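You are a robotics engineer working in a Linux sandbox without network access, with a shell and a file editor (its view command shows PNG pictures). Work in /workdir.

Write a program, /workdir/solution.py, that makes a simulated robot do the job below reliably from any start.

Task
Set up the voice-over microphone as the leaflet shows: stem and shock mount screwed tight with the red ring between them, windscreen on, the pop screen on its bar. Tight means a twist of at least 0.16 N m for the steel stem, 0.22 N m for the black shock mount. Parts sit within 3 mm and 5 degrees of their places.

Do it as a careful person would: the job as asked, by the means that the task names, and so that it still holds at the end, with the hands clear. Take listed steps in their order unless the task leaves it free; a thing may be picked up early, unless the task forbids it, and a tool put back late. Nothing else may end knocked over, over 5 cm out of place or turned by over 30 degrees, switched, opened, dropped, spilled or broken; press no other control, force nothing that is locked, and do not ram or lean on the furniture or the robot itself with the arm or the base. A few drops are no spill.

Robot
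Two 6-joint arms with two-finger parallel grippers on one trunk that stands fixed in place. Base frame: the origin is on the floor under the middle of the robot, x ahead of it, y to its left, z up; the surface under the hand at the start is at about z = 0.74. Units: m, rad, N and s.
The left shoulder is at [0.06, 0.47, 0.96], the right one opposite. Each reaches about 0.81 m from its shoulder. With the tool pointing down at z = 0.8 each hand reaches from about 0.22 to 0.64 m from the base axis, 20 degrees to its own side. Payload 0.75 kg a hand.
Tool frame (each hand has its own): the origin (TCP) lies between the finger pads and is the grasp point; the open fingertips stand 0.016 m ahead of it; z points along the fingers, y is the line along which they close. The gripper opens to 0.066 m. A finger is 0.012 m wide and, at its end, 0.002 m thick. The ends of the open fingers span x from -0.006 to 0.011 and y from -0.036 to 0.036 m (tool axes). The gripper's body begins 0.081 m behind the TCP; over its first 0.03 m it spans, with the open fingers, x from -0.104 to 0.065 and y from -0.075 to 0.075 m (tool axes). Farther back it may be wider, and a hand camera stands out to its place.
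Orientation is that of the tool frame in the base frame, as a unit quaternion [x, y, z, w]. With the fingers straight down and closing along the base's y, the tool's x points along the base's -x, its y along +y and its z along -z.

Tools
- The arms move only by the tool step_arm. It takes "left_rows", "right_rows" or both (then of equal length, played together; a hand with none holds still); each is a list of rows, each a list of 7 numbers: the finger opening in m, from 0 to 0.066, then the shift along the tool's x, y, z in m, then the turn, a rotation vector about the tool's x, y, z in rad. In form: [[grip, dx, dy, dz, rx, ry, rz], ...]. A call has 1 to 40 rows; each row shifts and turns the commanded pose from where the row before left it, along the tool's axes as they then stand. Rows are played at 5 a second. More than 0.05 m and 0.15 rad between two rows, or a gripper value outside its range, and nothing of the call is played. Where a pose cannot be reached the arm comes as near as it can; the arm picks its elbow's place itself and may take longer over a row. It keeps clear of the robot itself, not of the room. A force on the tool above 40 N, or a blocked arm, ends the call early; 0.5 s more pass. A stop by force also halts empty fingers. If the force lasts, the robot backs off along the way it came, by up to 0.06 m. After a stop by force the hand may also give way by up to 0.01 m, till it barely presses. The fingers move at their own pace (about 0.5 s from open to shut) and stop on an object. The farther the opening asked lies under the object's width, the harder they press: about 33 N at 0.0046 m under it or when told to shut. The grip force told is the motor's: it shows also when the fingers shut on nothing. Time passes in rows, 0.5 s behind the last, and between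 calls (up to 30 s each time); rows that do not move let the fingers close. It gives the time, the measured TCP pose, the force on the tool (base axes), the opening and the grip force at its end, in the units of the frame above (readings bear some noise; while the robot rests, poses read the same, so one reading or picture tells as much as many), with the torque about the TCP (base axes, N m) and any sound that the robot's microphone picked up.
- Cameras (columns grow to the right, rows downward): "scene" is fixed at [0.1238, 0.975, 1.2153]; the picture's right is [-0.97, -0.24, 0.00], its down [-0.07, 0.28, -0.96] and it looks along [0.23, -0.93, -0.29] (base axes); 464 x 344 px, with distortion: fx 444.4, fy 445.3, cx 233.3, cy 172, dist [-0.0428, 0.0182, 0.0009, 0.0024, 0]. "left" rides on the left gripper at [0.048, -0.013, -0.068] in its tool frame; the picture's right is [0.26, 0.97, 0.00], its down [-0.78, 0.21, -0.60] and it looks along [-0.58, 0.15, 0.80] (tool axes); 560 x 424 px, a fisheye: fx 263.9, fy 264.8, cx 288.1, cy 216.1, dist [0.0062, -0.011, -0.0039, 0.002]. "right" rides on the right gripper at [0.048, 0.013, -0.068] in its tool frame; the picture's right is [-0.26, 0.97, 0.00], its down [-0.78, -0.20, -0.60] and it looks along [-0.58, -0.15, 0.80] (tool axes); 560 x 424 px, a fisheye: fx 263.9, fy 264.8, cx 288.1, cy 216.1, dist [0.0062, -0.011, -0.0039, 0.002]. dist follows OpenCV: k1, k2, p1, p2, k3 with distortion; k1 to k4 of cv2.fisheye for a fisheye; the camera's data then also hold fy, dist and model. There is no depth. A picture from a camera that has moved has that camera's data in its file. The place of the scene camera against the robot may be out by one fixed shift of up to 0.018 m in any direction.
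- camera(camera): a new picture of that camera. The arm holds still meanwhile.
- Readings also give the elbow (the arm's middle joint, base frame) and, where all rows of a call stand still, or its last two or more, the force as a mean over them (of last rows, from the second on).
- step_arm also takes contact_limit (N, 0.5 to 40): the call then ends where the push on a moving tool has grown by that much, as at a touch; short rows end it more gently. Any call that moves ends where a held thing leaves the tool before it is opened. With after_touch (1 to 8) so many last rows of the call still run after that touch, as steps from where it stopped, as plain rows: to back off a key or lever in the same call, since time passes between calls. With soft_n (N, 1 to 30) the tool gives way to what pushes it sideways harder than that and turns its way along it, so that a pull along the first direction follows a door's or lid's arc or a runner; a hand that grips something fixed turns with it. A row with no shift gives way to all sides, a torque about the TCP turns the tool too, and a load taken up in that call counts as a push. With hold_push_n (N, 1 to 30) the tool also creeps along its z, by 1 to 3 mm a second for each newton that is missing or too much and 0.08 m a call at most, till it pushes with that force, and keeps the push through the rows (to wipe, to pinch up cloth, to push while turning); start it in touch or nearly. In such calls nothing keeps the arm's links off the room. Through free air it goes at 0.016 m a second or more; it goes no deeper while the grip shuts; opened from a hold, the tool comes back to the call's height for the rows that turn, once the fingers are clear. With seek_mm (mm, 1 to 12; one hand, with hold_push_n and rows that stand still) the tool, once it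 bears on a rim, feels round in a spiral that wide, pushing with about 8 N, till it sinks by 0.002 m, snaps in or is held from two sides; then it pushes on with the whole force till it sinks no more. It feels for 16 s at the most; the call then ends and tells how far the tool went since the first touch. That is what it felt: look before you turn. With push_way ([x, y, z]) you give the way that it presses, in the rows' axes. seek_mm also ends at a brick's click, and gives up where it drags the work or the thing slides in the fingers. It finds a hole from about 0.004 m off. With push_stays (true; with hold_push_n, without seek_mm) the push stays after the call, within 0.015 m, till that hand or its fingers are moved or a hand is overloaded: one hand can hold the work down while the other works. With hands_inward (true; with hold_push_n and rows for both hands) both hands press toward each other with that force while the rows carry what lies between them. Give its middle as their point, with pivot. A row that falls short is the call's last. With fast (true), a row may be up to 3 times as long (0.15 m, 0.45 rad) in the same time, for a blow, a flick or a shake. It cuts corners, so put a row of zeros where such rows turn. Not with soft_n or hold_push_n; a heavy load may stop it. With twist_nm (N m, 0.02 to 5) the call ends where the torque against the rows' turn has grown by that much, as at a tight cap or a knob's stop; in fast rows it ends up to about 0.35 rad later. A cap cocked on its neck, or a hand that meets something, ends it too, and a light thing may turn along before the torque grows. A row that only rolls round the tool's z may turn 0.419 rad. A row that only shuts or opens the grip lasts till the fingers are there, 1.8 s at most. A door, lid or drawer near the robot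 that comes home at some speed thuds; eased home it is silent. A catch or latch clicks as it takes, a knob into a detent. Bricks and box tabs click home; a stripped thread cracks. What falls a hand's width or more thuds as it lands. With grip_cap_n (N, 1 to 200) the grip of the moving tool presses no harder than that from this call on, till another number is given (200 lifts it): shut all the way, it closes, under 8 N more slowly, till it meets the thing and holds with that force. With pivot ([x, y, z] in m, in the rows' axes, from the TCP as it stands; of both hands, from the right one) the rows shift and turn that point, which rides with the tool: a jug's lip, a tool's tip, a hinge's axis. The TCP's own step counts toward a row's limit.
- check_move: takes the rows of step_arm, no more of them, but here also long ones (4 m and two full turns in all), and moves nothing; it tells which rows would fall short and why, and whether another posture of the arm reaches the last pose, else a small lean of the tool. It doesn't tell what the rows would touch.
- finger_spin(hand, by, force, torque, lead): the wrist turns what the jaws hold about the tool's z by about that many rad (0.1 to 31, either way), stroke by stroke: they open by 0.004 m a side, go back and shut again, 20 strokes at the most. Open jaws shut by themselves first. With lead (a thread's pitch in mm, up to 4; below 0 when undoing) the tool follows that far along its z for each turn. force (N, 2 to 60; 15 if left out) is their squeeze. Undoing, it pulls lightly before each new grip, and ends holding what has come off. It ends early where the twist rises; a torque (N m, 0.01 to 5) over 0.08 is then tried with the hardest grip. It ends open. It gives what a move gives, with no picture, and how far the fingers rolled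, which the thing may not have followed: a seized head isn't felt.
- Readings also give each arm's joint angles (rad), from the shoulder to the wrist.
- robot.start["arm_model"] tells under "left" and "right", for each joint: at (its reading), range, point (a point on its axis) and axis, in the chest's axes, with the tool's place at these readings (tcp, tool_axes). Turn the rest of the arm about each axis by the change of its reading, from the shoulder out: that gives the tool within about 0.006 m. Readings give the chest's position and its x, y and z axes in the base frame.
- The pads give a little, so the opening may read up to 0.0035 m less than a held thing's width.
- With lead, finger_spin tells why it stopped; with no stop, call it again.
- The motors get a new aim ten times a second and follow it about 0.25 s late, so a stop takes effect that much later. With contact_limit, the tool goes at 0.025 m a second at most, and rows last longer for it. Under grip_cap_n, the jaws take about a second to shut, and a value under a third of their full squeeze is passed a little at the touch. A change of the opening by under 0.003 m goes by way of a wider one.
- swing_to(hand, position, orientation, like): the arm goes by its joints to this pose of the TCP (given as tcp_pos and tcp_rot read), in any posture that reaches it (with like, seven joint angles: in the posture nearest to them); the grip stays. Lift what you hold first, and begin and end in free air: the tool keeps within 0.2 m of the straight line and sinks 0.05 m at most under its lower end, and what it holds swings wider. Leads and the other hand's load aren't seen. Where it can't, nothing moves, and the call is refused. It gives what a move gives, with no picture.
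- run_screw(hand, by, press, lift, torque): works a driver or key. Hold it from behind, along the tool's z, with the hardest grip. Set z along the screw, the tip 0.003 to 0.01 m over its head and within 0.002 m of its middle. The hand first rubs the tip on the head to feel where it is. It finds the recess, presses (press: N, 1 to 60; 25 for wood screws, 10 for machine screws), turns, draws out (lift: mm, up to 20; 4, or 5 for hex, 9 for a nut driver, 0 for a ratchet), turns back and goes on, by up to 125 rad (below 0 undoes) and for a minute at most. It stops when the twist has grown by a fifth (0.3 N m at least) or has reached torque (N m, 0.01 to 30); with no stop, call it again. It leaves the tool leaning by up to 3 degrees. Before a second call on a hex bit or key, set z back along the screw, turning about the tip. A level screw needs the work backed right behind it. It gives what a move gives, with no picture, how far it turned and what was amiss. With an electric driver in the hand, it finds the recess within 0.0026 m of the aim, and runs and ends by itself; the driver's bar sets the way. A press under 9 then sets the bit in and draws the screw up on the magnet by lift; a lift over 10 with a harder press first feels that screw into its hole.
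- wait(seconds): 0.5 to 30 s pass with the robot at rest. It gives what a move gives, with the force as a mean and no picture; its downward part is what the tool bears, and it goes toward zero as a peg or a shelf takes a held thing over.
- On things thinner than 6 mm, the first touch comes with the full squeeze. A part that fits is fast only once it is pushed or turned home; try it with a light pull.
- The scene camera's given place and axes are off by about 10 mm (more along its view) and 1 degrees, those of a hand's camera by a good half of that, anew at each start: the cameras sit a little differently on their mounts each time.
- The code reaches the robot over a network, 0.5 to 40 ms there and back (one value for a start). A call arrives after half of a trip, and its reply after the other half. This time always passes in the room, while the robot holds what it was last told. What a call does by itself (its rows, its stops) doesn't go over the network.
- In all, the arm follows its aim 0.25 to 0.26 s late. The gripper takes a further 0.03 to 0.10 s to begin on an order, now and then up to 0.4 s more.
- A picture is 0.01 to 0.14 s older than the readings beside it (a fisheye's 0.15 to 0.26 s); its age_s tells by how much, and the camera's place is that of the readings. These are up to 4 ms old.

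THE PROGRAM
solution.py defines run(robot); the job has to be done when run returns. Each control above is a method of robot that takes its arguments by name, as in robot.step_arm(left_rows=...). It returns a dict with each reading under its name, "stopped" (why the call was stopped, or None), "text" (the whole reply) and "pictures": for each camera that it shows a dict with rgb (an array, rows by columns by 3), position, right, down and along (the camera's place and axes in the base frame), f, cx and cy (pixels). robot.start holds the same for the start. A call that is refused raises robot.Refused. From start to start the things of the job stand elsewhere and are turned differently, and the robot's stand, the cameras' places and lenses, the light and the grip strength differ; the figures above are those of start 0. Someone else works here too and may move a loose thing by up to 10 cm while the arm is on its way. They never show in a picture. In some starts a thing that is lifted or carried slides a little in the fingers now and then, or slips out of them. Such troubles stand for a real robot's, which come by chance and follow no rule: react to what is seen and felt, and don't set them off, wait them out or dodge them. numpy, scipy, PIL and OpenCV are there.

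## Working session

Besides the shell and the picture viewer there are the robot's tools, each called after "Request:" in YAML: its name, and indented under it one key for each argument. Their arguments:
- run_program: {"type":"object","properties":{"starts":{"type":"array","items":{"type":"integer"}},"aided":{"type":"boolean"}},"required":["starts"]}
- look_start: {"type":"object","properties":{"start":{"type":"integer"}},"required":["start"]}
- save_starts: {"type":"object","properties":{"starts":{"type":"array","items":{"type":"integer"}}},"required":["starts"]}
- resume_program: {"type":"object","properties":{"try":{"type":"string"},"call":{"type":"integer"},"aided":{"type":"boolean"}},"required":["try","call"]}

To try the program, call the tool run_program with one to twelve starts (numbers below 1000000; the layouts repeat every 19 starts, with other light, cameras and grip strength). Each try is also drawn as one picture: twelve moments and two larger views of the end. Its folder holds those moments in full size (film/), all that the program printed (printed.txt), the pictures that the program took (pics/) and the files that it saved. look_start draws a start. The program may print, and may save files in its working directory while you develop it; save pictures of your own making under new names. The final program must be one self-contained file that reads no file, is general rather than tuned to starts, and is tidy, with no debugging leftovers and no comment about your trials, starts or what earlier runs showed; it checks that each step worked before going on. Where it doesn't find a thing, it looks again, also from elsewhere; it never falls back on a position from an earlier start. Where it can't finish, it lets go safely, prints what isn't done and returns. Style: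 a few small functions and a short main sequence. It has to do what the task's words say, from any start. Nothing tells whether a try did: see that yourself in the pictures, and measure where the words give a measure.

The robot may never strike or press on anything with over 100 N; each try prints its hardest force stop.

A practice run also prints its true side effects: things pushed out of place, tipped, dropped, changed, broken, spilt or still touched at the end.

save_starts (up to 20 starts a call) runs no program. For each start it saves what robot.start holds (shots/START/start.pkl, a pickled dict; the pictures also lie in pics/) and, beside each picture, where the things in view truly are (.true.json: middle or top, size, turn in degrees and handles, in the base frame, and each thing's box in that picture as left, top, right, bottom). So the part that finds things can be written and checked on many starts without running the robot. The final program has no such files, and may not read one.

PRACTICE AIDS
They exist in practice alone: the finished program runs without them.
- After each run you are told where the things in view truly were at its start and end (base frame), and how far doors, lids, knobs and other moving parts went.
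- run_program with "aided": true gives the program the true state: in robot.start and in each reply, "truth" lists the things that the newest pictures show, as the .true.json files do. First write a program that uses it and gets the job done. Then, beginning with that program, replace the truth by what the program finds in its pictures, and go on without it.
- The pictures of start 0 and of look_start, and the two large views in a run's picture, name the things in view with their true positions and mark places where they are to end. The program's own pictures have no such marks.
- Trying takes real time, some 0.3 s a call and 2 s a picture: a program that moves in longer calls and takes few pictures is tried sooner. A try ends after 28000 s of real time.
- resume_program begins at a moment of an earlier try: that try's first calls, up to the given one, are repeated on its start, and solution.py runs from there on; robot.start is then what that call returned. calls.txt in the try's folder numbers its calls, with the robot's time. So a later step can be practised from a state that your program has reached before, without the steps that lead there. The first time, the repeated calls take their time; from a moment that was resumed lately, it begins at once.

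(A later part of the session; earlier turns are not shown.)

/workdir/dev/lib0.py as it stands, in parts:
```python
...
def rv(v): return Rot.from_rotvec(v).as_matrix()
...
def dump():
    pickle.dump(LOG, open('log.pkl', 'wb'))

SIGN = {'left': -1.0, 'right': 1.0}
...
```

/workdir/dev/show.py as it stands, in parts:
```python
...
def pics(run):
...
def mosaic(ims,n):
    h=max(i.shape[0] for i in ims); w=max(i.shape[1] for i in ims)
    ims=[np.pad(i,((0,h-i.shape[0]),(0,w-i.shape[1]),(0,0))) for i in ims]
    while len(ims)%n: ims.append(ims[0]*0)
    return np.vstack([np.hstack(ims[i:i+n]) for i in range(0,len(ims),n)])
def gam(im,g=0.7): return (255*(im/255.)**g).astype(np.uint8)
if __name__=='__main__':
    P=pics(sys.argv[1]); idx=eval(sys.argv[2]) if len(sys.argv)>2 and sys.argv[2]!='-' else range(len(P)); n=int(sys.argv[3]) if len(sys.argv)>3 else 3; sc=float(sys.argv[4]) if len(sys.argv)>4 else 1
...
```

View /workdir/pics/v1.png

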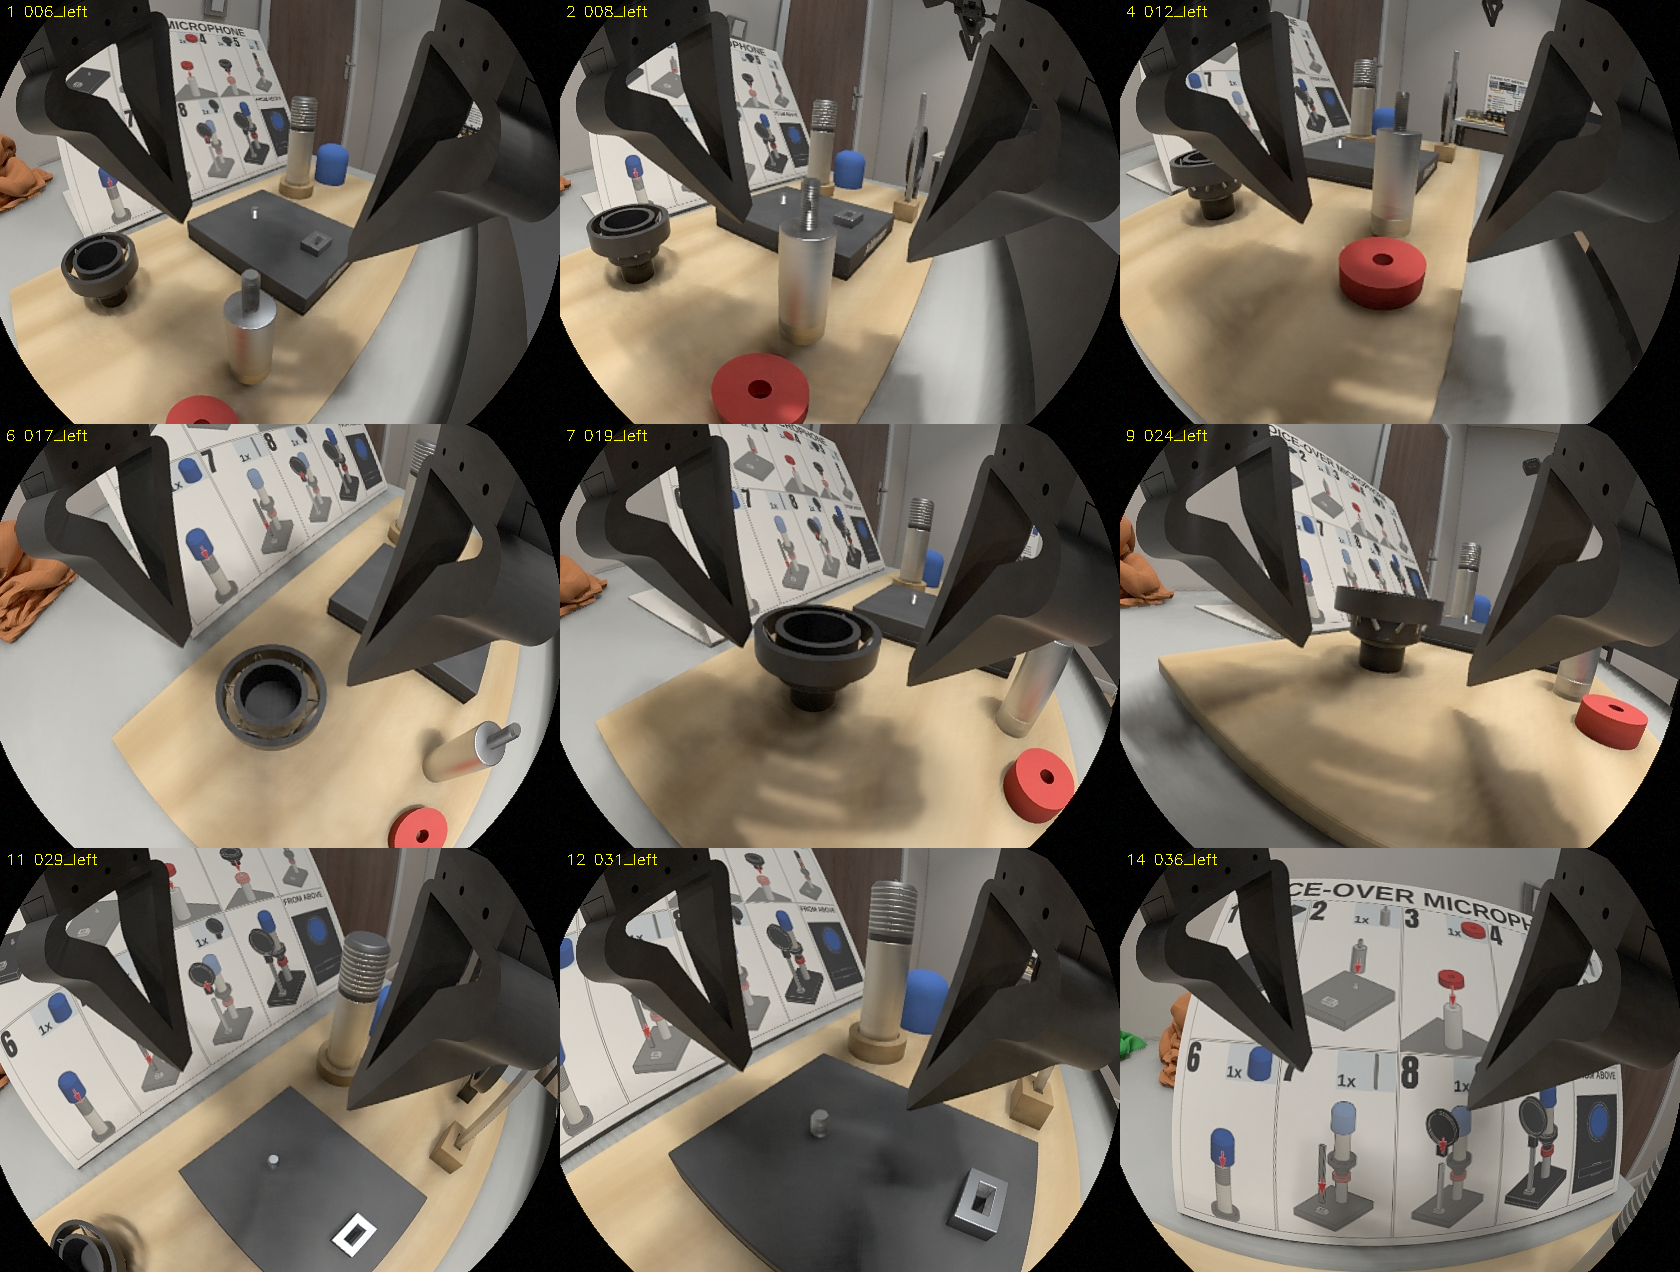

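View /workdir/pics/v.png

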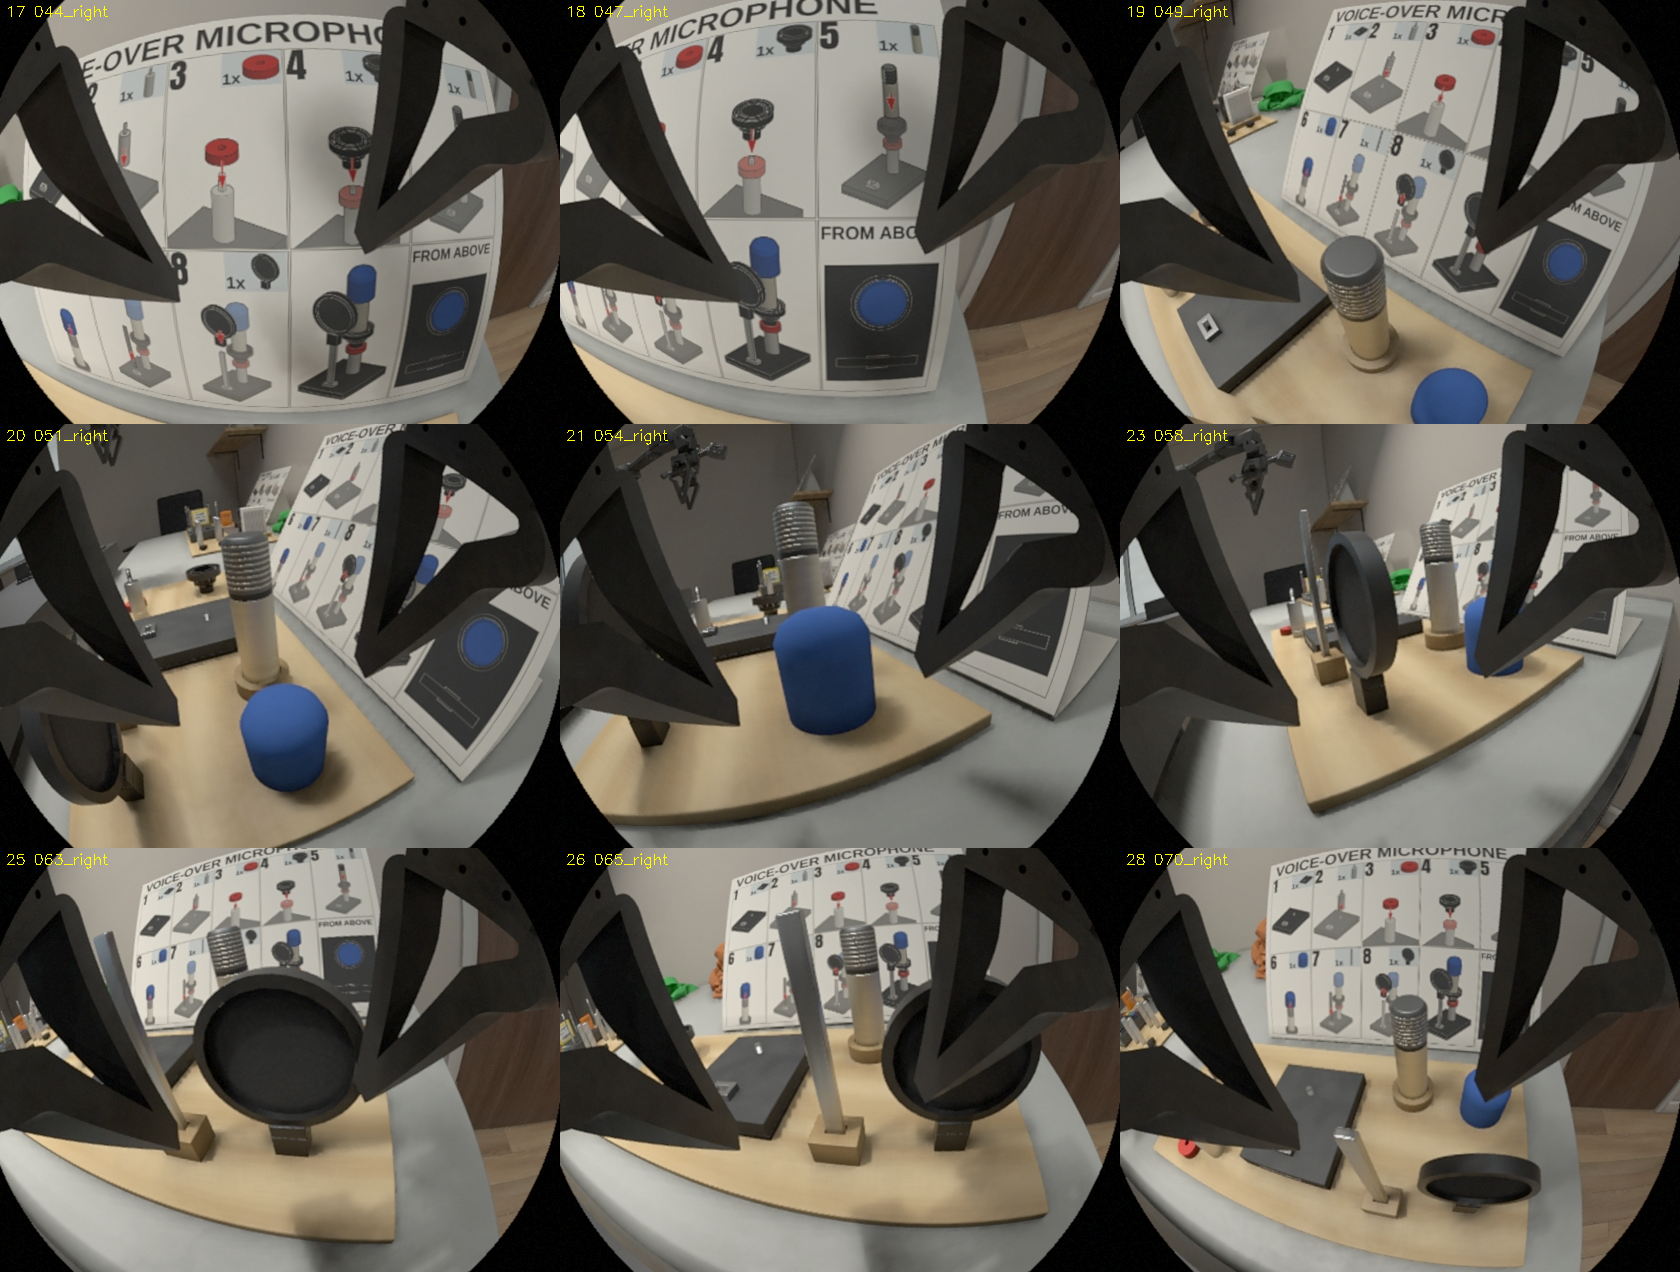

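```bash
cd /workdir; cat > dev/vis.py <<'EOF'

def pose(R=np.eye(3), p=(0, 0, 0)):
    T = np.eye(4); T[:3, :3] = R; T[:3, 3] = p
    return T
def inv(T): return pose(T[:3, :3].T, -T[:3, :3].T @ T[:3, 3])
def at(T, P): return np.asarray(P) @ T[:3, :3].T + T[:3, 3]
def shift(x=0, y=0, z=0): return pose(p=(x, y, z))
def twist(v): return pose(rv(v[3:]), v[:3])
def untwist(T): return np.r_[T[:3, 3], Rot.from_matrix(T[:3, :3]).as_rotvec()]
def unit(v): return v / (np.linalg.norm(v, axis=-1, keepdims=True) + 1e-12)

class View:
    def __init__(self, pic):
        self.rgb = pic['rgb'].astype(np.float32)
        self.f, self.c, self.k = np.array([pic['f'], pic['fy']]), np.array([pic['cx'], pic['cy']]), pic['dist']
        self.told = pose(Rot.from_matrix(np.c_[pic['right'], pic['down'], pic['along']]).as_matrix(), pic['position'])
    def bend(self, a):
        k = self.k
        return a * (1 + k[0] * a**2 + k[1] * a**4 + k[2] * a**6 + k[3] * a**8)
    def project(self, X):
        r = np.hypot(X[..., 0], X[..., 1]) + 1e-12
        a = np.arctan2(r, X[..., 2])
        return X[..., :2] * ((self.bend(np.minimum(a, 1.25)) + np.maximum(a - 1.25, 0)) / r)[..., None] * self.f + self.c
    def rays(self, px):
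        u = (np.asarray(px, float) - self.c) / self.f
        d = np.linalg.norm(u, axis=-1, keepdims=True) + 1e-12
        a = d.copy()
        for _ in range(6): a += d - self.bend(a)
        return np.concatenate([u / d * np.sin(a), np.cos(a)], -1)
    def sample(self, px, img=None):
        px = px.astype(np.float32)
        return cv2.remap(self.rgb if img is None else img, px[..., 0], px[..., 1], cv2.INTER_CUBIC, borderMode=cv2.BORDER_REPLICATE)

def segment(a, b, gap):
    a, b = np.array(a, float), np.array(b, float)
    n = max(2, int(np.linalg.norm(b - a) / gap))
    return np.c_[a + (b - a) * ((np.arange(n) + 0.7) / (n + 0.4))[:, None], np.tile(unit(b - a), (n, 1))]

class Box:
    def __init__(self, x, y, dx, dy, z0, z1, gap=0.003, hollow=False):
        self.lo, self.hi, self.gap, self.hollow = np.array([x - dx / 2, y - dy / 2, z0]), np.array([x + dx / 2, y + dy / 2, z1]), gap, hollow
    def edges(self, eye):
        out = []
        for k in range(3):
            for i in (0, 1):
                for j in (0, 1):
                    s = np.roll([0, i, j], k); e = np.roll([1, i, j], k)
                    if not self.hollow or s[2]:
                        out.append(segment(np.where(s, self.hi, self.lo), np.where(e, self.hi, self.lo), self.gap))
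        return out
    def hides(self, eye, P, grow):
        d = P - eye + 1e-12
        a, b = (self.lo - grow - eye) / d, (self.hi + grow - eye) / d
        return np.maximum(np.minimum(a, b).max(1), 0) < np.minimum(np.maximum(a, b).min(1), 1)

class Rod:
    def __init__(self, x, y, d, z0, z1, gap=0.002, hollow=False):
        self.c, self.r, self.z, self.gap, self.hollow = np.array([x, y]), d / 2, (z0, z1), gap, hollow
    def edges(self, eye):
        a = np.linspace(0, 2 * np.pi, int(2 * np.pi * self.r / self.gap), endpoint=False)
        c, s = np.cos(a), np.sin(a)
        out = [np.c_[self.c[0] + self.r * c, self.c[1] + self.r * s, z + 0 * a, -s, c, 0 * a] for z in self.z[self.hollow:]]
        if not self.hollow:
            v = eye[:2] - self.c
            for sg in (1, -1):
                b = np.arctan2(v[1], v[0]) + sg * np.arccos(min(1, self.r / np.linalg.norm(v)))
                xy = self.c + self.r * np.array([np.cos(b), np.sin(b)])
                out.append(segment([*xy, self.z[0]], [*xy, self.z[1]], self.gap))
        return out
    def hides(self, eye, P, grow):
        d, o = P - eye + 1e-12, eye[:2] - self.c
        A, B = (d[:, :2]**2).sum(1), d[:, :2] @ o
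        root = np.sqrt(np.maximum(B * B - A * (o @ o - (self.r + grow)**2), 0))
        a, b = (self.z[0] - grow - eye[2]) / d[:, 2], (self.z[1] + grow - eye[2]) / d[:, 2]
        return np.maximum.reduce([(-B - root) / A, np.minimum(a, b), 0 * a]) < np.minimum.reduce([(-B + root) / A, np.maximum(a, b), 1 + 0 * a])

def outline(shape, eye):
    L = [(e, 100 * i + j) for i, s in enumerate(shape) for j, e in enumerate(s.edges(eye))]
    E = np.vstack([e for e, _ in L]); ids = np.concatenate([[i] * len(e) for e, i in L])
    hid = np.any([s.hides(eye, E[:, :3], -0.00005) for s in shape if not s.hollow], 0)
    return E[~hid], ids[~hid]

def normals(view, T, E):
    px = view.project(at(T, E[:, :3]))
    t = unit(view.project(at(T, E[:, :3] + 1e-4 * E[:, 3:])) - px)
    return px, t, t[:, ::-1] * [1, -1]

def slopes(view, px, t, n, span):
    s = np.arange(-span - 1, span + 1.01, 0.5)
    prof = sum(view.sample(px[:, None] + s[None, :, None] * n[:, None] + k * t[:, None]) for k in (-1.2, 0, 1.2)) / 3
    g = np.linalg.norm(prof[:, 2:] - prof[:, :-2], axis=2) / np.sqrt(3)
    return s[1:-1], g

def match(view, px, t, n, span):
    s, g = slopes(view, px, t, n, span)
    mid = g[:, 1:-1]
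    peak = (mid >= g[:, :-2]) & (mid > g[:, 2:])
    score = peak * np.sqrt(mid) * np.exp(-0.5 * (s[1:-1] / span)**2)
    i = score.argmax(1); k = np.arange(len(i))
    a, b, c = g[k, i], g[k, i + 1], g[k, i + 2]
    off = s[i + 1] + 0.25 * (a - c) / np.minimum(a - 2 * b + c, -1e-6)
    w = peak[k, i] * np.clip((b - 2) / 8, 0, 1)
    return np.where(w > 0, off, 0), w
EOF
cat dev/lib0.py dev/vis.py > dev/lib1.py
cat > dev/survey.py <<'EOF'
import sys; sys.path.insert(0,'/workdir/dev')
from lib1 import *
from show import *
P=pics(4)
masks={}
for side in SIGN:
    st=np.array([p['rgb'].max(2) for n,c,p in P+pics(3) if c==side])
    m=(np.percentile(st,90,axis=0)>85).astype(np.uint8)
    m=cv2.morphologyEx(m,cv2.MORPH_OPEN,np.ones((31,31))); n,l=cv2.connectedComponents(m); m=(l==l[100,280]).astype(np.uint8)
    masks[side]=cv2.erode(m,np.ones((9,9)),borderValue=0)
D=dict(fh=.02,sx=.025,sd=.008,kx=-.045,kdx=.02,kdy=.026,kz=.028,hx=.007,hy=.013,bx=.024,by=.03,bz=.022,md=.044,mz=.014,micd=.03,micz=.085,sth=.06,std=.008,rh=.009,nd=.022,nz=.014,cd=.042,oz=.032,oi=.052,ci=.032,cz=.042,oz1=.042)
def model(D):
    g=type('o',(),D)
    return [Box(0,0,.24,.5,-.009,0,.008),Box(0,0,.14,.11,0,g.fh,.004),Rod(g.sx,0,g.sd,g.fh,.03),Box(g.kx,0,g.kdx,g.kdy,g.fh,g.kz),Box(g.kx,0,g.hx,g.hy,0,g.kz,.002,True),
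      Box(-.07,-.11,g.bx,g.by,0,g.bz),Box(-.07,-.11,.006,.012,g.bz,.15,.005),Rod(.06,-.115,g.md,0,g.mz,.004),Rod(.06,-.115,g.micd,g.mz,g.micz,.004),
      Rod(-.07,.11,.025,0,g.sth,.003),Rod(-.07,.11,g.std,g.sth,.081),Rod(-.083,.159,.038,0,.012,.004),Rod(-.083,.159,g.rh,0,.012,.002,True),
      Rod(.045,.15,g.nd,0,g.nz),Rod(.045,.15,g.cd,g.nz,g.cz),Rod(.045,.15,.06,g.oz,g.oz1,.004),Rod(.045,.15,g.oi,0,g.oz1+1e-4,.004,True),Rod(.045,.15,g.ci,0,g.cz+1e-4,.004,True),Rod(.05,-.195,.05,0,.045,.004)]
OCC=[Box(-.06,-.185,.016,.088,0,.114),Rod(.06,-.115,.032,.09,.13),Rod(.05,-.195,.048,.043,.058)]
def edges(view,side,C,shape):
    E,ids=outline(shape,C[:3,3])
    ok=~np.any([s.hides(C[:3,3],E[:,:3],.002) for s in OCC],0)
    px=view.project(at(inv(C),E[:,:3])).round().astype(int)
    ok&=(px[:,0]>=0)&(px[:,0]<560)&(px[:,1]>=0)&(px[:,1]<424)
    ok[ok]=masks[side][px[ok,1],px[ok,0]]>0
    return E[ok],ids[ok]
def fit(view,side,C,shape,spans):
    for span in spans:
        E,ids=edges(view,side,C,shape); T=inv(C)
        px,t,n=normals(view,T,E); off,w=match(view,px,t,n,span)
        X=at(T,E[:,:3])
        J=np.stack([((view.project(at(twist(e*1e-5),X))-px)*n).sum(1)/1e-5 for e in np.eye(6)],1)
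        x=np.zeros(6)
        for sc in (span,span/2,span/4,span/4):
            W=w/(1+((off-J@x)/sc)**2)
            x=np.linalg.solve(J.T@(J*W[:,None])+np.diag([1e4]*3+[1e2]*3)*span**2,J.T@(W*off))
        C=inv(twist(x)@T)
    r=off-J@x
    return C,(w*(abs(r)<.7)).sum()/len(r)
def draw(view,side,C,shape,sc=2):
    im=cv2.resize(gam(view.rgb[:,:,::-1]),None,fx=sc,fy=sc,interpolation=cv2.INTER_CUBIC)
    E,ids=edges(view,side,C,shape)
    for p in view.project(at(inv(C),E[:,:3])): cv2.circle(im,tuple((((p+.5)*sc-.5)*16).astype(int)),12,(0,255,0),-1,cv2.LINE_AA,4)
    return im[::-1,::-1]
if __name__=='__main__':
    B=shift(.365,.02,.749); out=[]; shape=model(D); rng=np.random.default_rng(0); last=np.eye(4)
    for n,side,p in P:
        v=View(p); C0=inv(B)@v.told
        best=max([fit(v,side,C0@(last if k%2==0 else np.eye(4))@twist(rng.normal(size=6)*([.004]*3+[.03]*3)*(k>1)),shape,[20,14,10,6,4,3,2,2]) for k in range(12)],key=lambda a:a[1])
        last=inv(C0)@best[0]
        print(n,round(best[1],2),((best[0][:3,3]-C0[:3,3])*1e3).round(1),np.degrees(Rot.from_matrix(best[0][:3,:3]@C0[:3,:3].T).as_rotvec()).round(2))
        out.append(best[0])
    pickle.dump(out,open('/workdir/dev/survey.pkl','wb'))
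    cv2.imwrite('/workdir/pics/v.png',mosaic([draw(View(P[i][2]),P[i][1],out[i],shape,1.6) for i in (2,7,12,26)],2))
EOF
time python3 dev/survey.py
```

```text
003_left 0.71 [-8.7  0.2  0.6] [ 2.13 -2.11 -2.63]
006_left 0.61 [-7.9  3.8 -1.2] [ 1.79 -2.4  -2.96]
008_left 0.56 [-8.1  3.9 -1.7] [ 1.66 -1.79 -3.06]
010_left 0.65 [-7.   4.9 -1. ] [ 1.8  -2.   -2.92]
012_left 0.62 [-6.5  5.4 -0.9] [ 1.56 -1.56 -3.28]
015_left 0.69 [-6.8  5.   0.3] [ 2.16 -2.15 -3.  ]
017_left 0.66 [-6.3  2.6  3.4] [ 2.24 -1.92 -2.8 ]
019_left 0.6 [-7.8  4.4 -0.9] [ 2.01 -1.83 -2.91]
022_left 0.55 [-7.8  3.5 -1.9] [ 2.07 -1.36 -3.18]
024_left 0.54 [-8.9  2.5 -3.5] [ 1.54 -1.28 -3.22]
026_left 0.74 [-6.8  4.6  0.8] [ 2.14 -1.66 -2.92]
029_left 0.6 [-7.6  2.5  1.6] [ 1.86 -2.25 -2.18]
031_left 0.53 [-7.5  3.1 -0.5] [ 2.05 -2.25 -2.75]
033_left 0.66 [-9.   0.1  0.3] [ 2.23 -2.38 -1.75]
036_left 0.98 [ 2.7  1.2 -1.4] [ 2.11  1.4  -2.19]
038_left 0.74 [-11.8  -4.5  -0.7] [ 2.27 -2.45 -1.25]
042_right 0.92 [6.1 3.9 3.7] [-2.58 -1.86  1.74]
044_right 1.0 [5.8 3.9 4.3] [-2.63 -2.07  2.19]
047_right 1.0 [5.9 4.  4.1] [-2.65 -2.    2.71]
049_right 0.68 [8.7 5.5 2.2] [-1.95 -1.4   3.  ]
051_right 0.55 [ 4.4 10.7  4.3] [-2.01 -0.95  3.7 ]
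054_right 0.44 [ 3.6 12.1  3.4] [-0.99 -0.67  4.26]
056_right 0.61 [5.6 8.5 4.6] [-2.62 -1.26  3.04]
058_right 0.57 [ 5.9 12.   5.7] [-0.59 -0.71  4.46]
061_right 0.66 [7.2 8.6 2.9] [-0.57 -0.2   3.36]
063_right 0.75 [10.5  2.3  4.6] [-1.45 -0.69  3.72]
065_right 0.61 [8.7 2.7 2.7] [-1.3  -1.67  3.47]
068_right 0.68 [9.7 1.7 1.7] [-1.29 -1.93  3.1 ]
070_right 0.6 [ 9.1  1.4 -0.1] [-1.57 -1.79  2.92]
072_right 0.68 [8.5 3.3 0.4] [-1.4  -1.94  2.44]
075_right 0.59 [ 8.2  3.2 -0.3] [-1.41 -1.81  2.96]
real	0m34.024s
user	0m33.442s
sys	0m0.181s
```

View /workdir/pics/v.png

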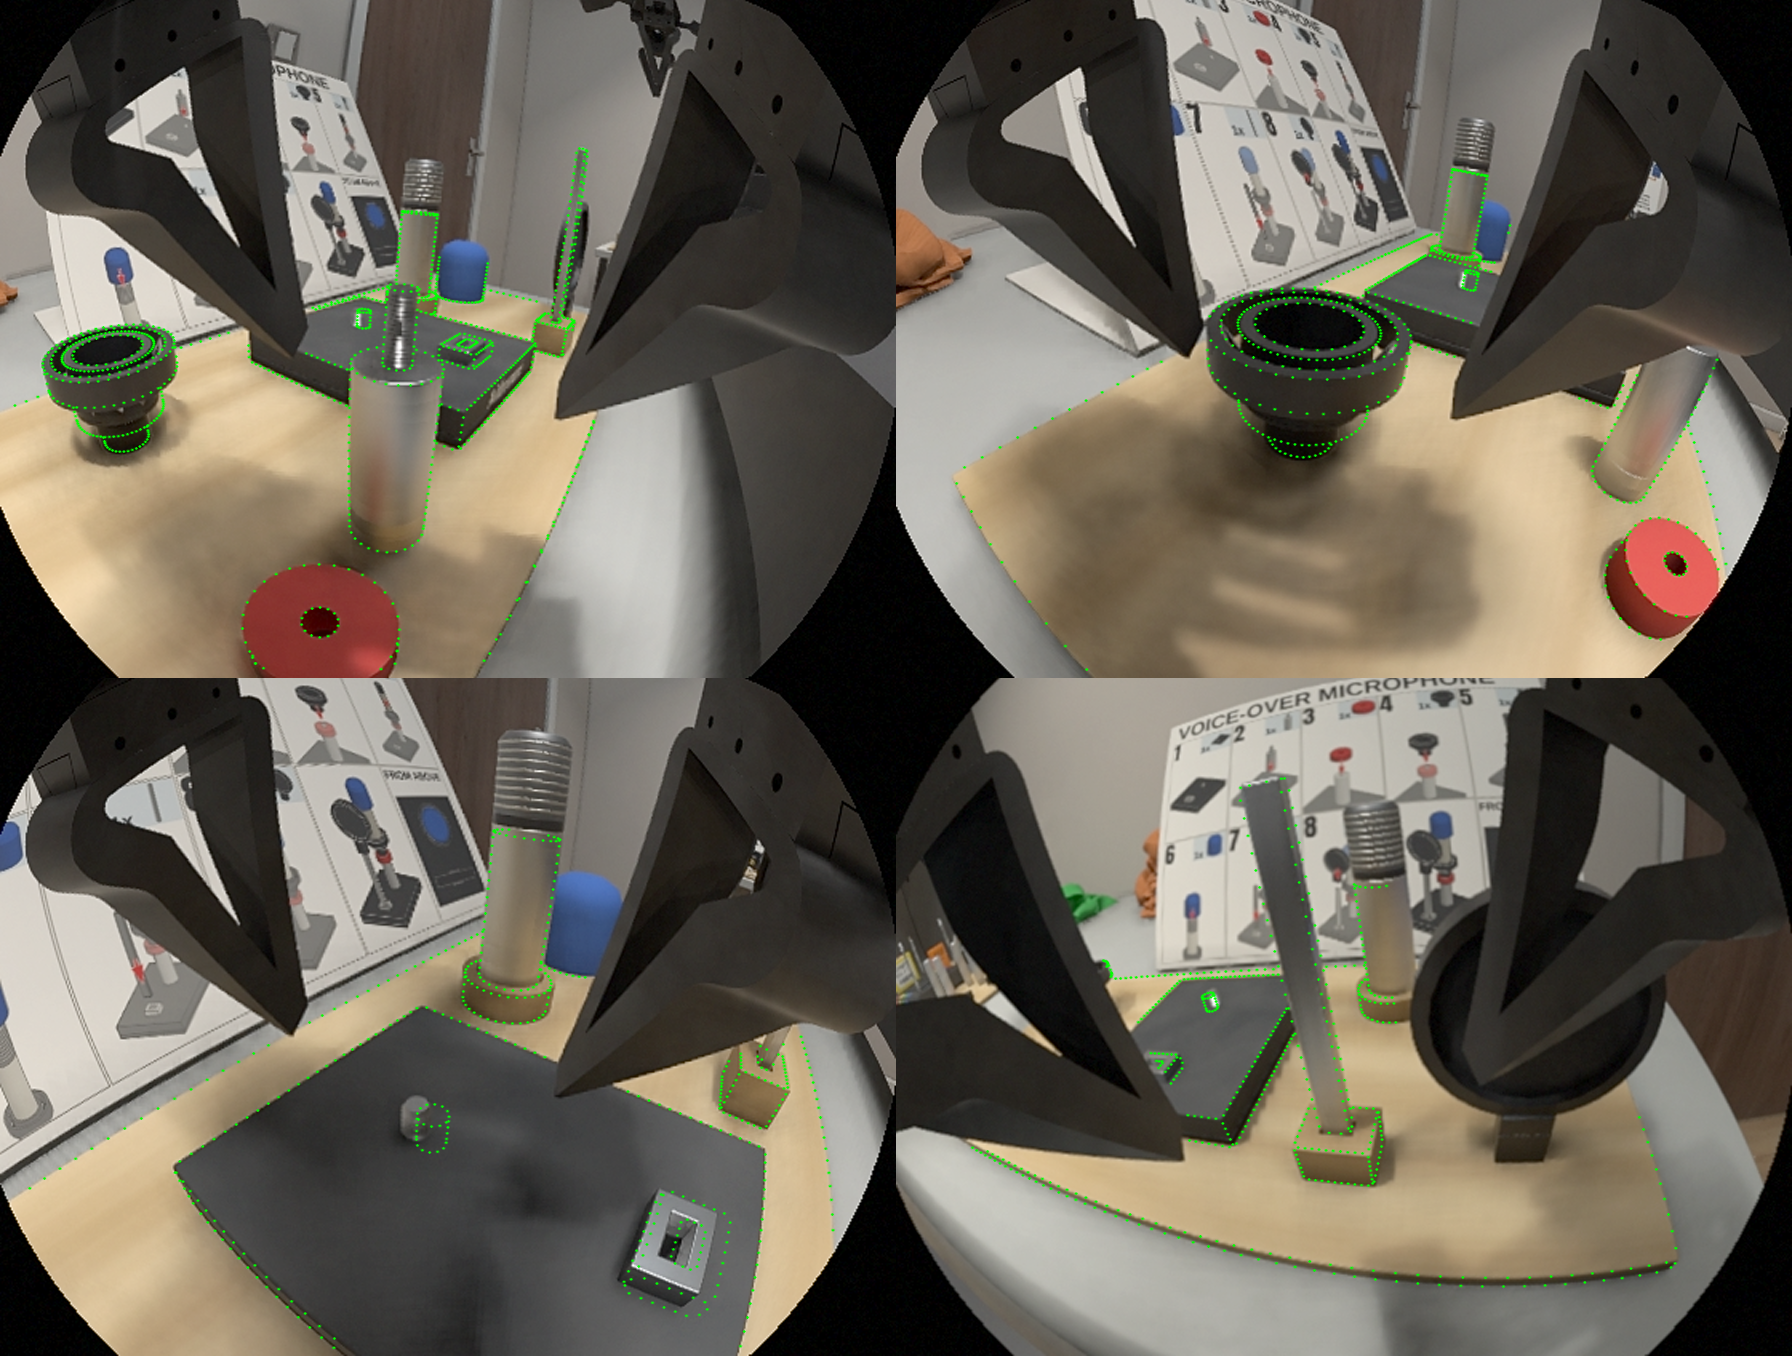

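```bash
cd /workdir; cat > dev/survey2.py <<'EOF'
from survey import *
import survey
Cs=pickle.load(open('/workdir/dev/survey.pkl','rb'))
D.update(sx=.03,kx=-.042,kdx=.018,kdy=.024,nz=.018,micz=.088,hx=.008,hy=.014,fx=.14,fy=.11,sz=.03,stz=.081,stD=.025,rD=.038,rz=.012,oD=.06,wD=.05,bt=.006,bw=.012,bl=.15,Bx=.24,By=.5,Bz=.009,rx=-.083,ry=.159,sy=0,ky=0,px=.016,py=.022)
def model(D):
    g=type('o',(),D)
    return [Box(0,0,g.Bx,.5,-g.Bz,0,.008),Box(0,0,g.fx,g.fy,0,g.fh,.004),Rod(g.sx,g.sy,g.sd,g.fh,g.sz),Box(g.kx,g.ky,g.kdx,g.kdy,g.fh,g.kz),Box(g.kx,g.ky,g.hx,g.hy,0,g.kz,.002,True),
      Box(-.07,-.11,g.bx,g.by,0,g.bz),Box(-.07,-.11,g.bt,g.bw,g.bz,g.bl,.005),Rod(.06,-.115,g.md,0,g.mz,.004),Rod(.06,-.115,g.micd,g.mz,g.micz,.004),
      Rod(-.07,.11,g.stD,0,g.sth,.003),Rod(-.07,.11,g.std,g.sth,g.stz),Rod(g.rx,g.ry,g.rD,0,g.rz,.004),Rod(g.rx,g.ry,g.rh,0,g.rz,.002,True),
      Rod(.045,.15,g.nd,0,g.nz),Rod(.045,.15,g.cd,g.nz,g.cz),Rod(.045,.15,g.oD,g.oz,g.oz1,.004),Rod(.045,.15,g.oi,0,g.oz1+1e-4,.004,True),Rod(.045,.15,g.ci,0,g.cz+1e-4,.004,True),Rod(.05,-.195,g.wD,0,.045,.004),Box(-.06,-.185,g.px,g.py,0,.026)]
survey.OCC[0]=Box(-.06,-.185,.012,.088,0.03,.114)
D={k:v+1.234e-6 for k,v in D.items()}
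K=list(D); use=[i for i in range(len(P)) if i not in (14,16,17,18)]; V={i:View(P[i][2]) for i in use}
for span in (6,5,4,3,2,2,2,1.5):
    N=len(K); H=np.eye(N)*1e5; b=np.zeros(N); parts=[]
    shape=model(D); shapes=[model({**D,k:D[k]+1e-8}) for k in K]
    for i in use:
        v=V[i]; C=Cs[i]; eye=C[:3,3]; T=inv(C)
        full=lambda sh: np.vstack([e for s in sh for e in s.edges(eye)])
        F=full(shape); E,ids=edges(v,P[i][1],C,shape)
        d={tuple(f):j for j,f in enumerate(F)}; sel=[d[tuple(e)] for e in E]
        px,t,n=normals(v,T,E); off,w=match(v,px,t,n,span); X=at(T,E[:,:3])
        J=np.stack([((v.project(at(twist(e*1e-5),X))-px)*n).sum(1)/1e-5 for e in np.eye(6)],1)
        G=np.stack([((v.project(at(T,full(sh)[sel,:3]))-px)*n).sum(1)/1e-8 for sh in shapes],1)
        W=w/(1+(off/(span/3))**2)
        A=np.linalg.inv(J.T@(J*W[:,None])); Bm=J.T@(G*W[:,None]); r=J.T@(W*off)
        H+=G.T@(G*W[:,None])-Bm.T@A@Bm; b+=G.T@(W*off)-Bm.T@A@r; parts.append((i,A,Bm,r,np.median(abs(off[w>.9]))))
    x=np.linalg.solve(H,b)
    for k,dx in zip(K,x): D[k]+=dx
    for i,A,Bm,r,_ in parts: Cs[i]=inv(twist(A@(r-Bm@x))@inv(Cs[i]))
    print(span,np.mean([p[4] for p in parts]))
print({k:round(float(v)*1e3,2) for k,v in D.items()})
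pickle.dump(Cs,open('/workdir/dev/survey2.pkl','wb'))
def crop(i,pt,r,size=400):
    v=V[i]; p=v.project(at(inv(Cs[i]),np.array(pt))); sc=size/(2*r)
    im=draw(v,P[i][1],Cs[i],model(D),sc)[::-1,::-1]
    return cv2.getRectSubPix(np.ascontiguousarray(im),(size,size),tuple(p*sc))[::-1,::-1]
cv2.imwrite('/workdir/pics/v.png',mosaic([crop(12,[.03,0,.025],22),crop(12,[-.042,0,.025],45),crop(2,[-.07,.11,.066],45),crop(4,[-.07,.11,.04],80),crop(9,[.045,.15,.02],65),crop(6,[.045,.15,.035],65),crop(21,[.06,-.115,.11],50),crop(25,[-.06,-.185,.02],50)],4))
EOF
cd dev; time python3 survey2.py
```

```text
Traceback (most recent call last):
  File "/workdir/dev/survey2.py", line 24, in <module>
    G=np.stack([((v.project(at(T,full(sh)[sel,:3]))-px)*n).sum(1)/1e-8 for sh in shapes],1)
                                 ~~~~~~~~^^^^^^^^
IndexError: index 1929 is out of bounds for axis 0 with size 1929

real	0m2.349s
user	0m2.688s
sys	0m0.159s
```

View /workdir/pics/v.png

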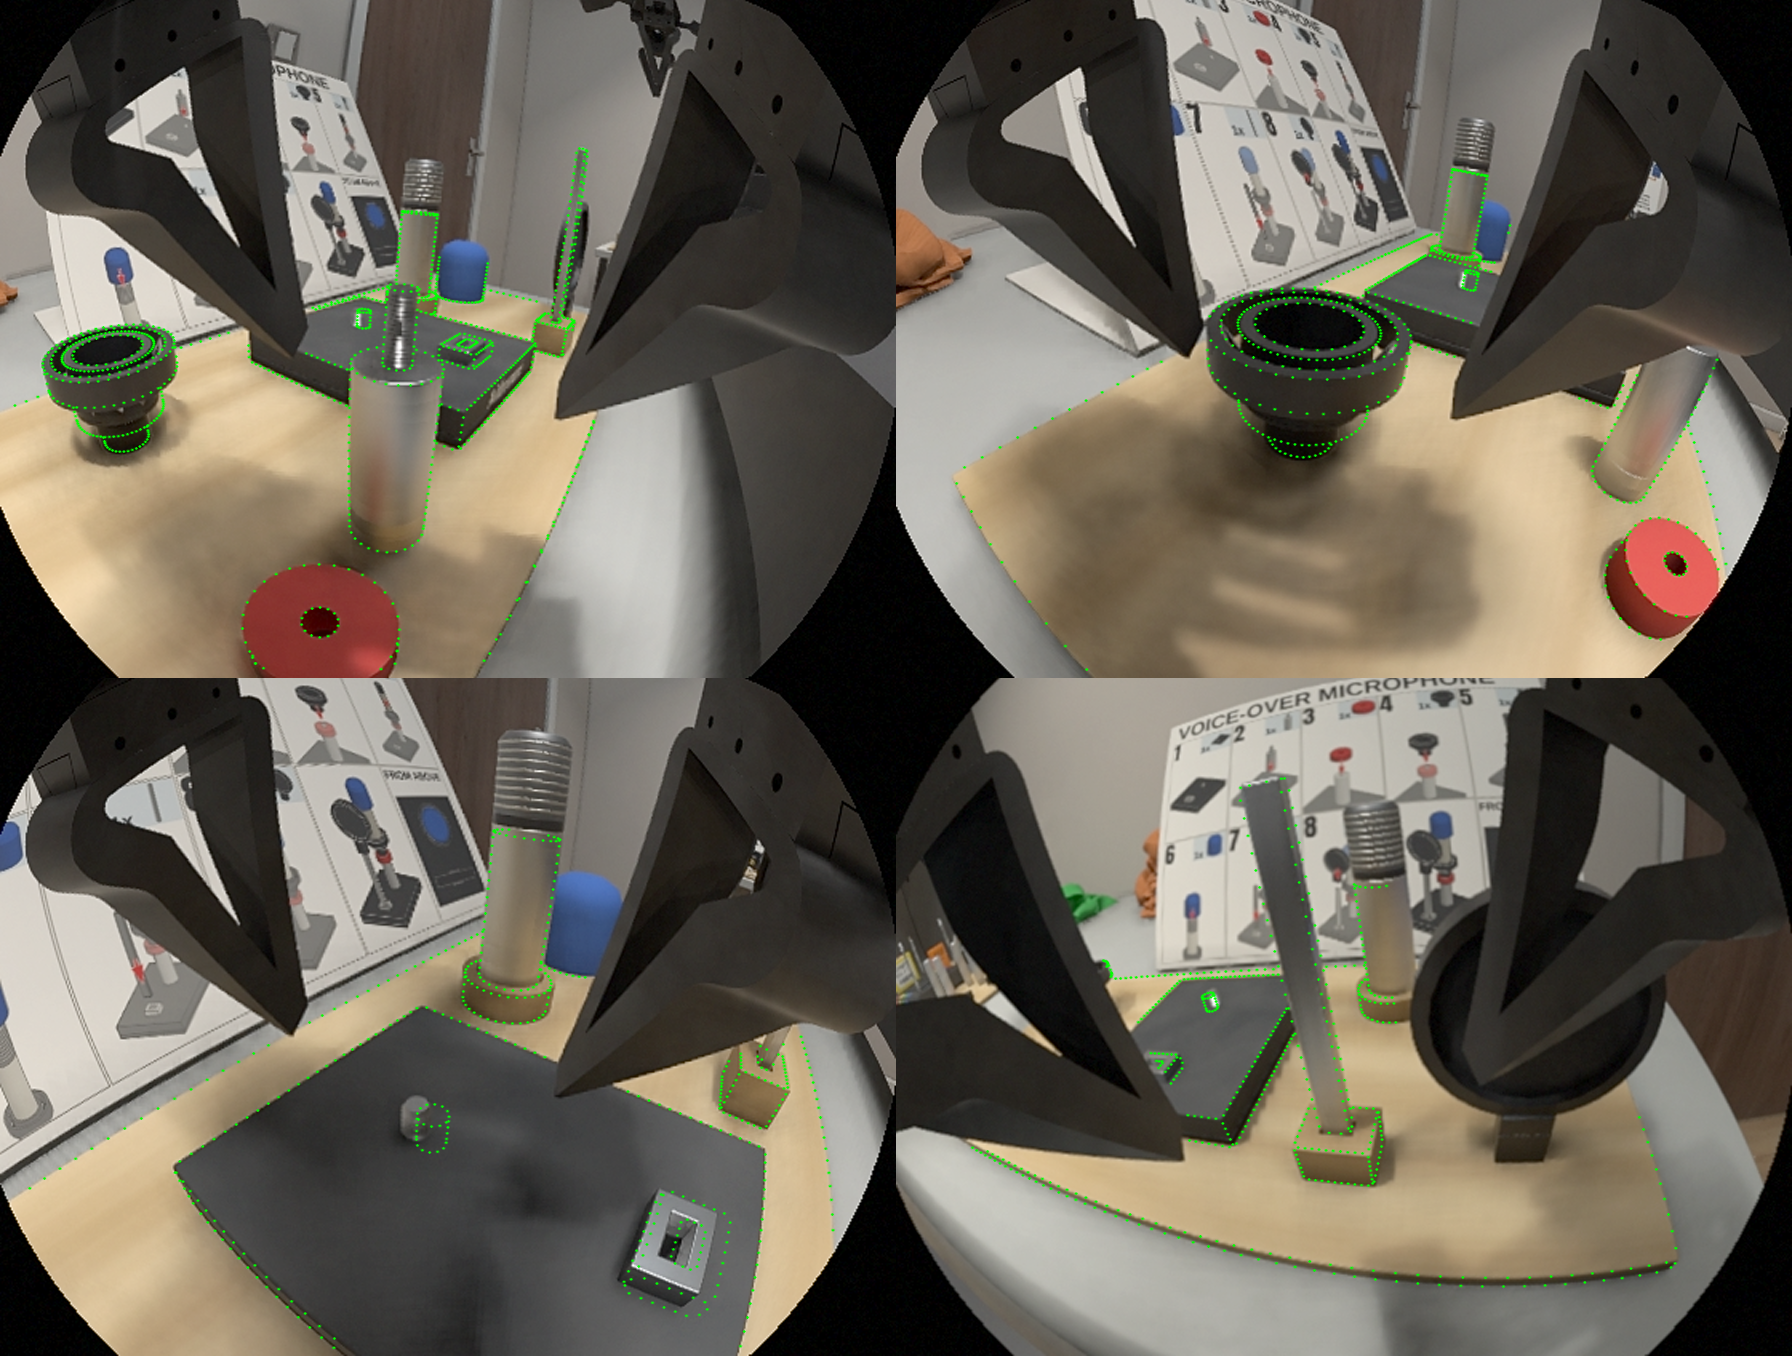

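```bash
cd /workdir/dev; sed -i 's|n = max(2, int(np.linalg.norm(b - a) / gap))|n = max(2, int(np.linalg.norm(b - a) / gap + 0.137))|' vis.py; cat lib0.py vis.py > lib1.py; time python3 survey2.py
```

```text
6 0.5746295024257077
5 0.34517761283773074
4 0.30950792111434117
3 0.2835329263771496
2 0.25134419996332996
2 0.23047666616966397
2 0.23326939882205563
1.5 0.21295422787863777
{'fh': 19.4, 'sx': 30.12, 'sd': 4.13, 'kx': -41.93, 'kdx': 17.38, 'kdy': 23.35, 'kz': 27.27, 'hx': 7.32, 'hy': 13.15, 'bx': 25.68, 'by': 31.7, 'bz': 21.46, 'md': 47.52, 'mz': 15.63, 'micd': 32.01, 'micz': 88.02, 'sth': 59.91, 'std': 7.46, 'rh': 8.86, 'nd': 24.8, 'nz': 18.17, 'cd': 39.97, 'oz': 30.08, 'oi': 52.47, 'ci': 32.69, 'cz': 42.13, 'oz1': 42.05, 'fx': 139.28, 'fy': 109.41, 'sz': 28.3, 'stz': 80.5, 'stD': 24.67, 'rD': 37.74, 'rz': 12.05, 'oD': 59.8, 'wD': 49.45, 'bt': 5.34, 'bw': 11.25, 'bl': 149.43, 'Bx': 238.35, 'By': 500.0, 'Bz': 7.98, 'rx': -82.98, 'ry': 158.92, 'sy': 0.0, 'ky': -0.08, 'px': 15.14, 'py': 21.3}
real	0m49.972s
user	1m8.477s
sys	0m0.249s
```

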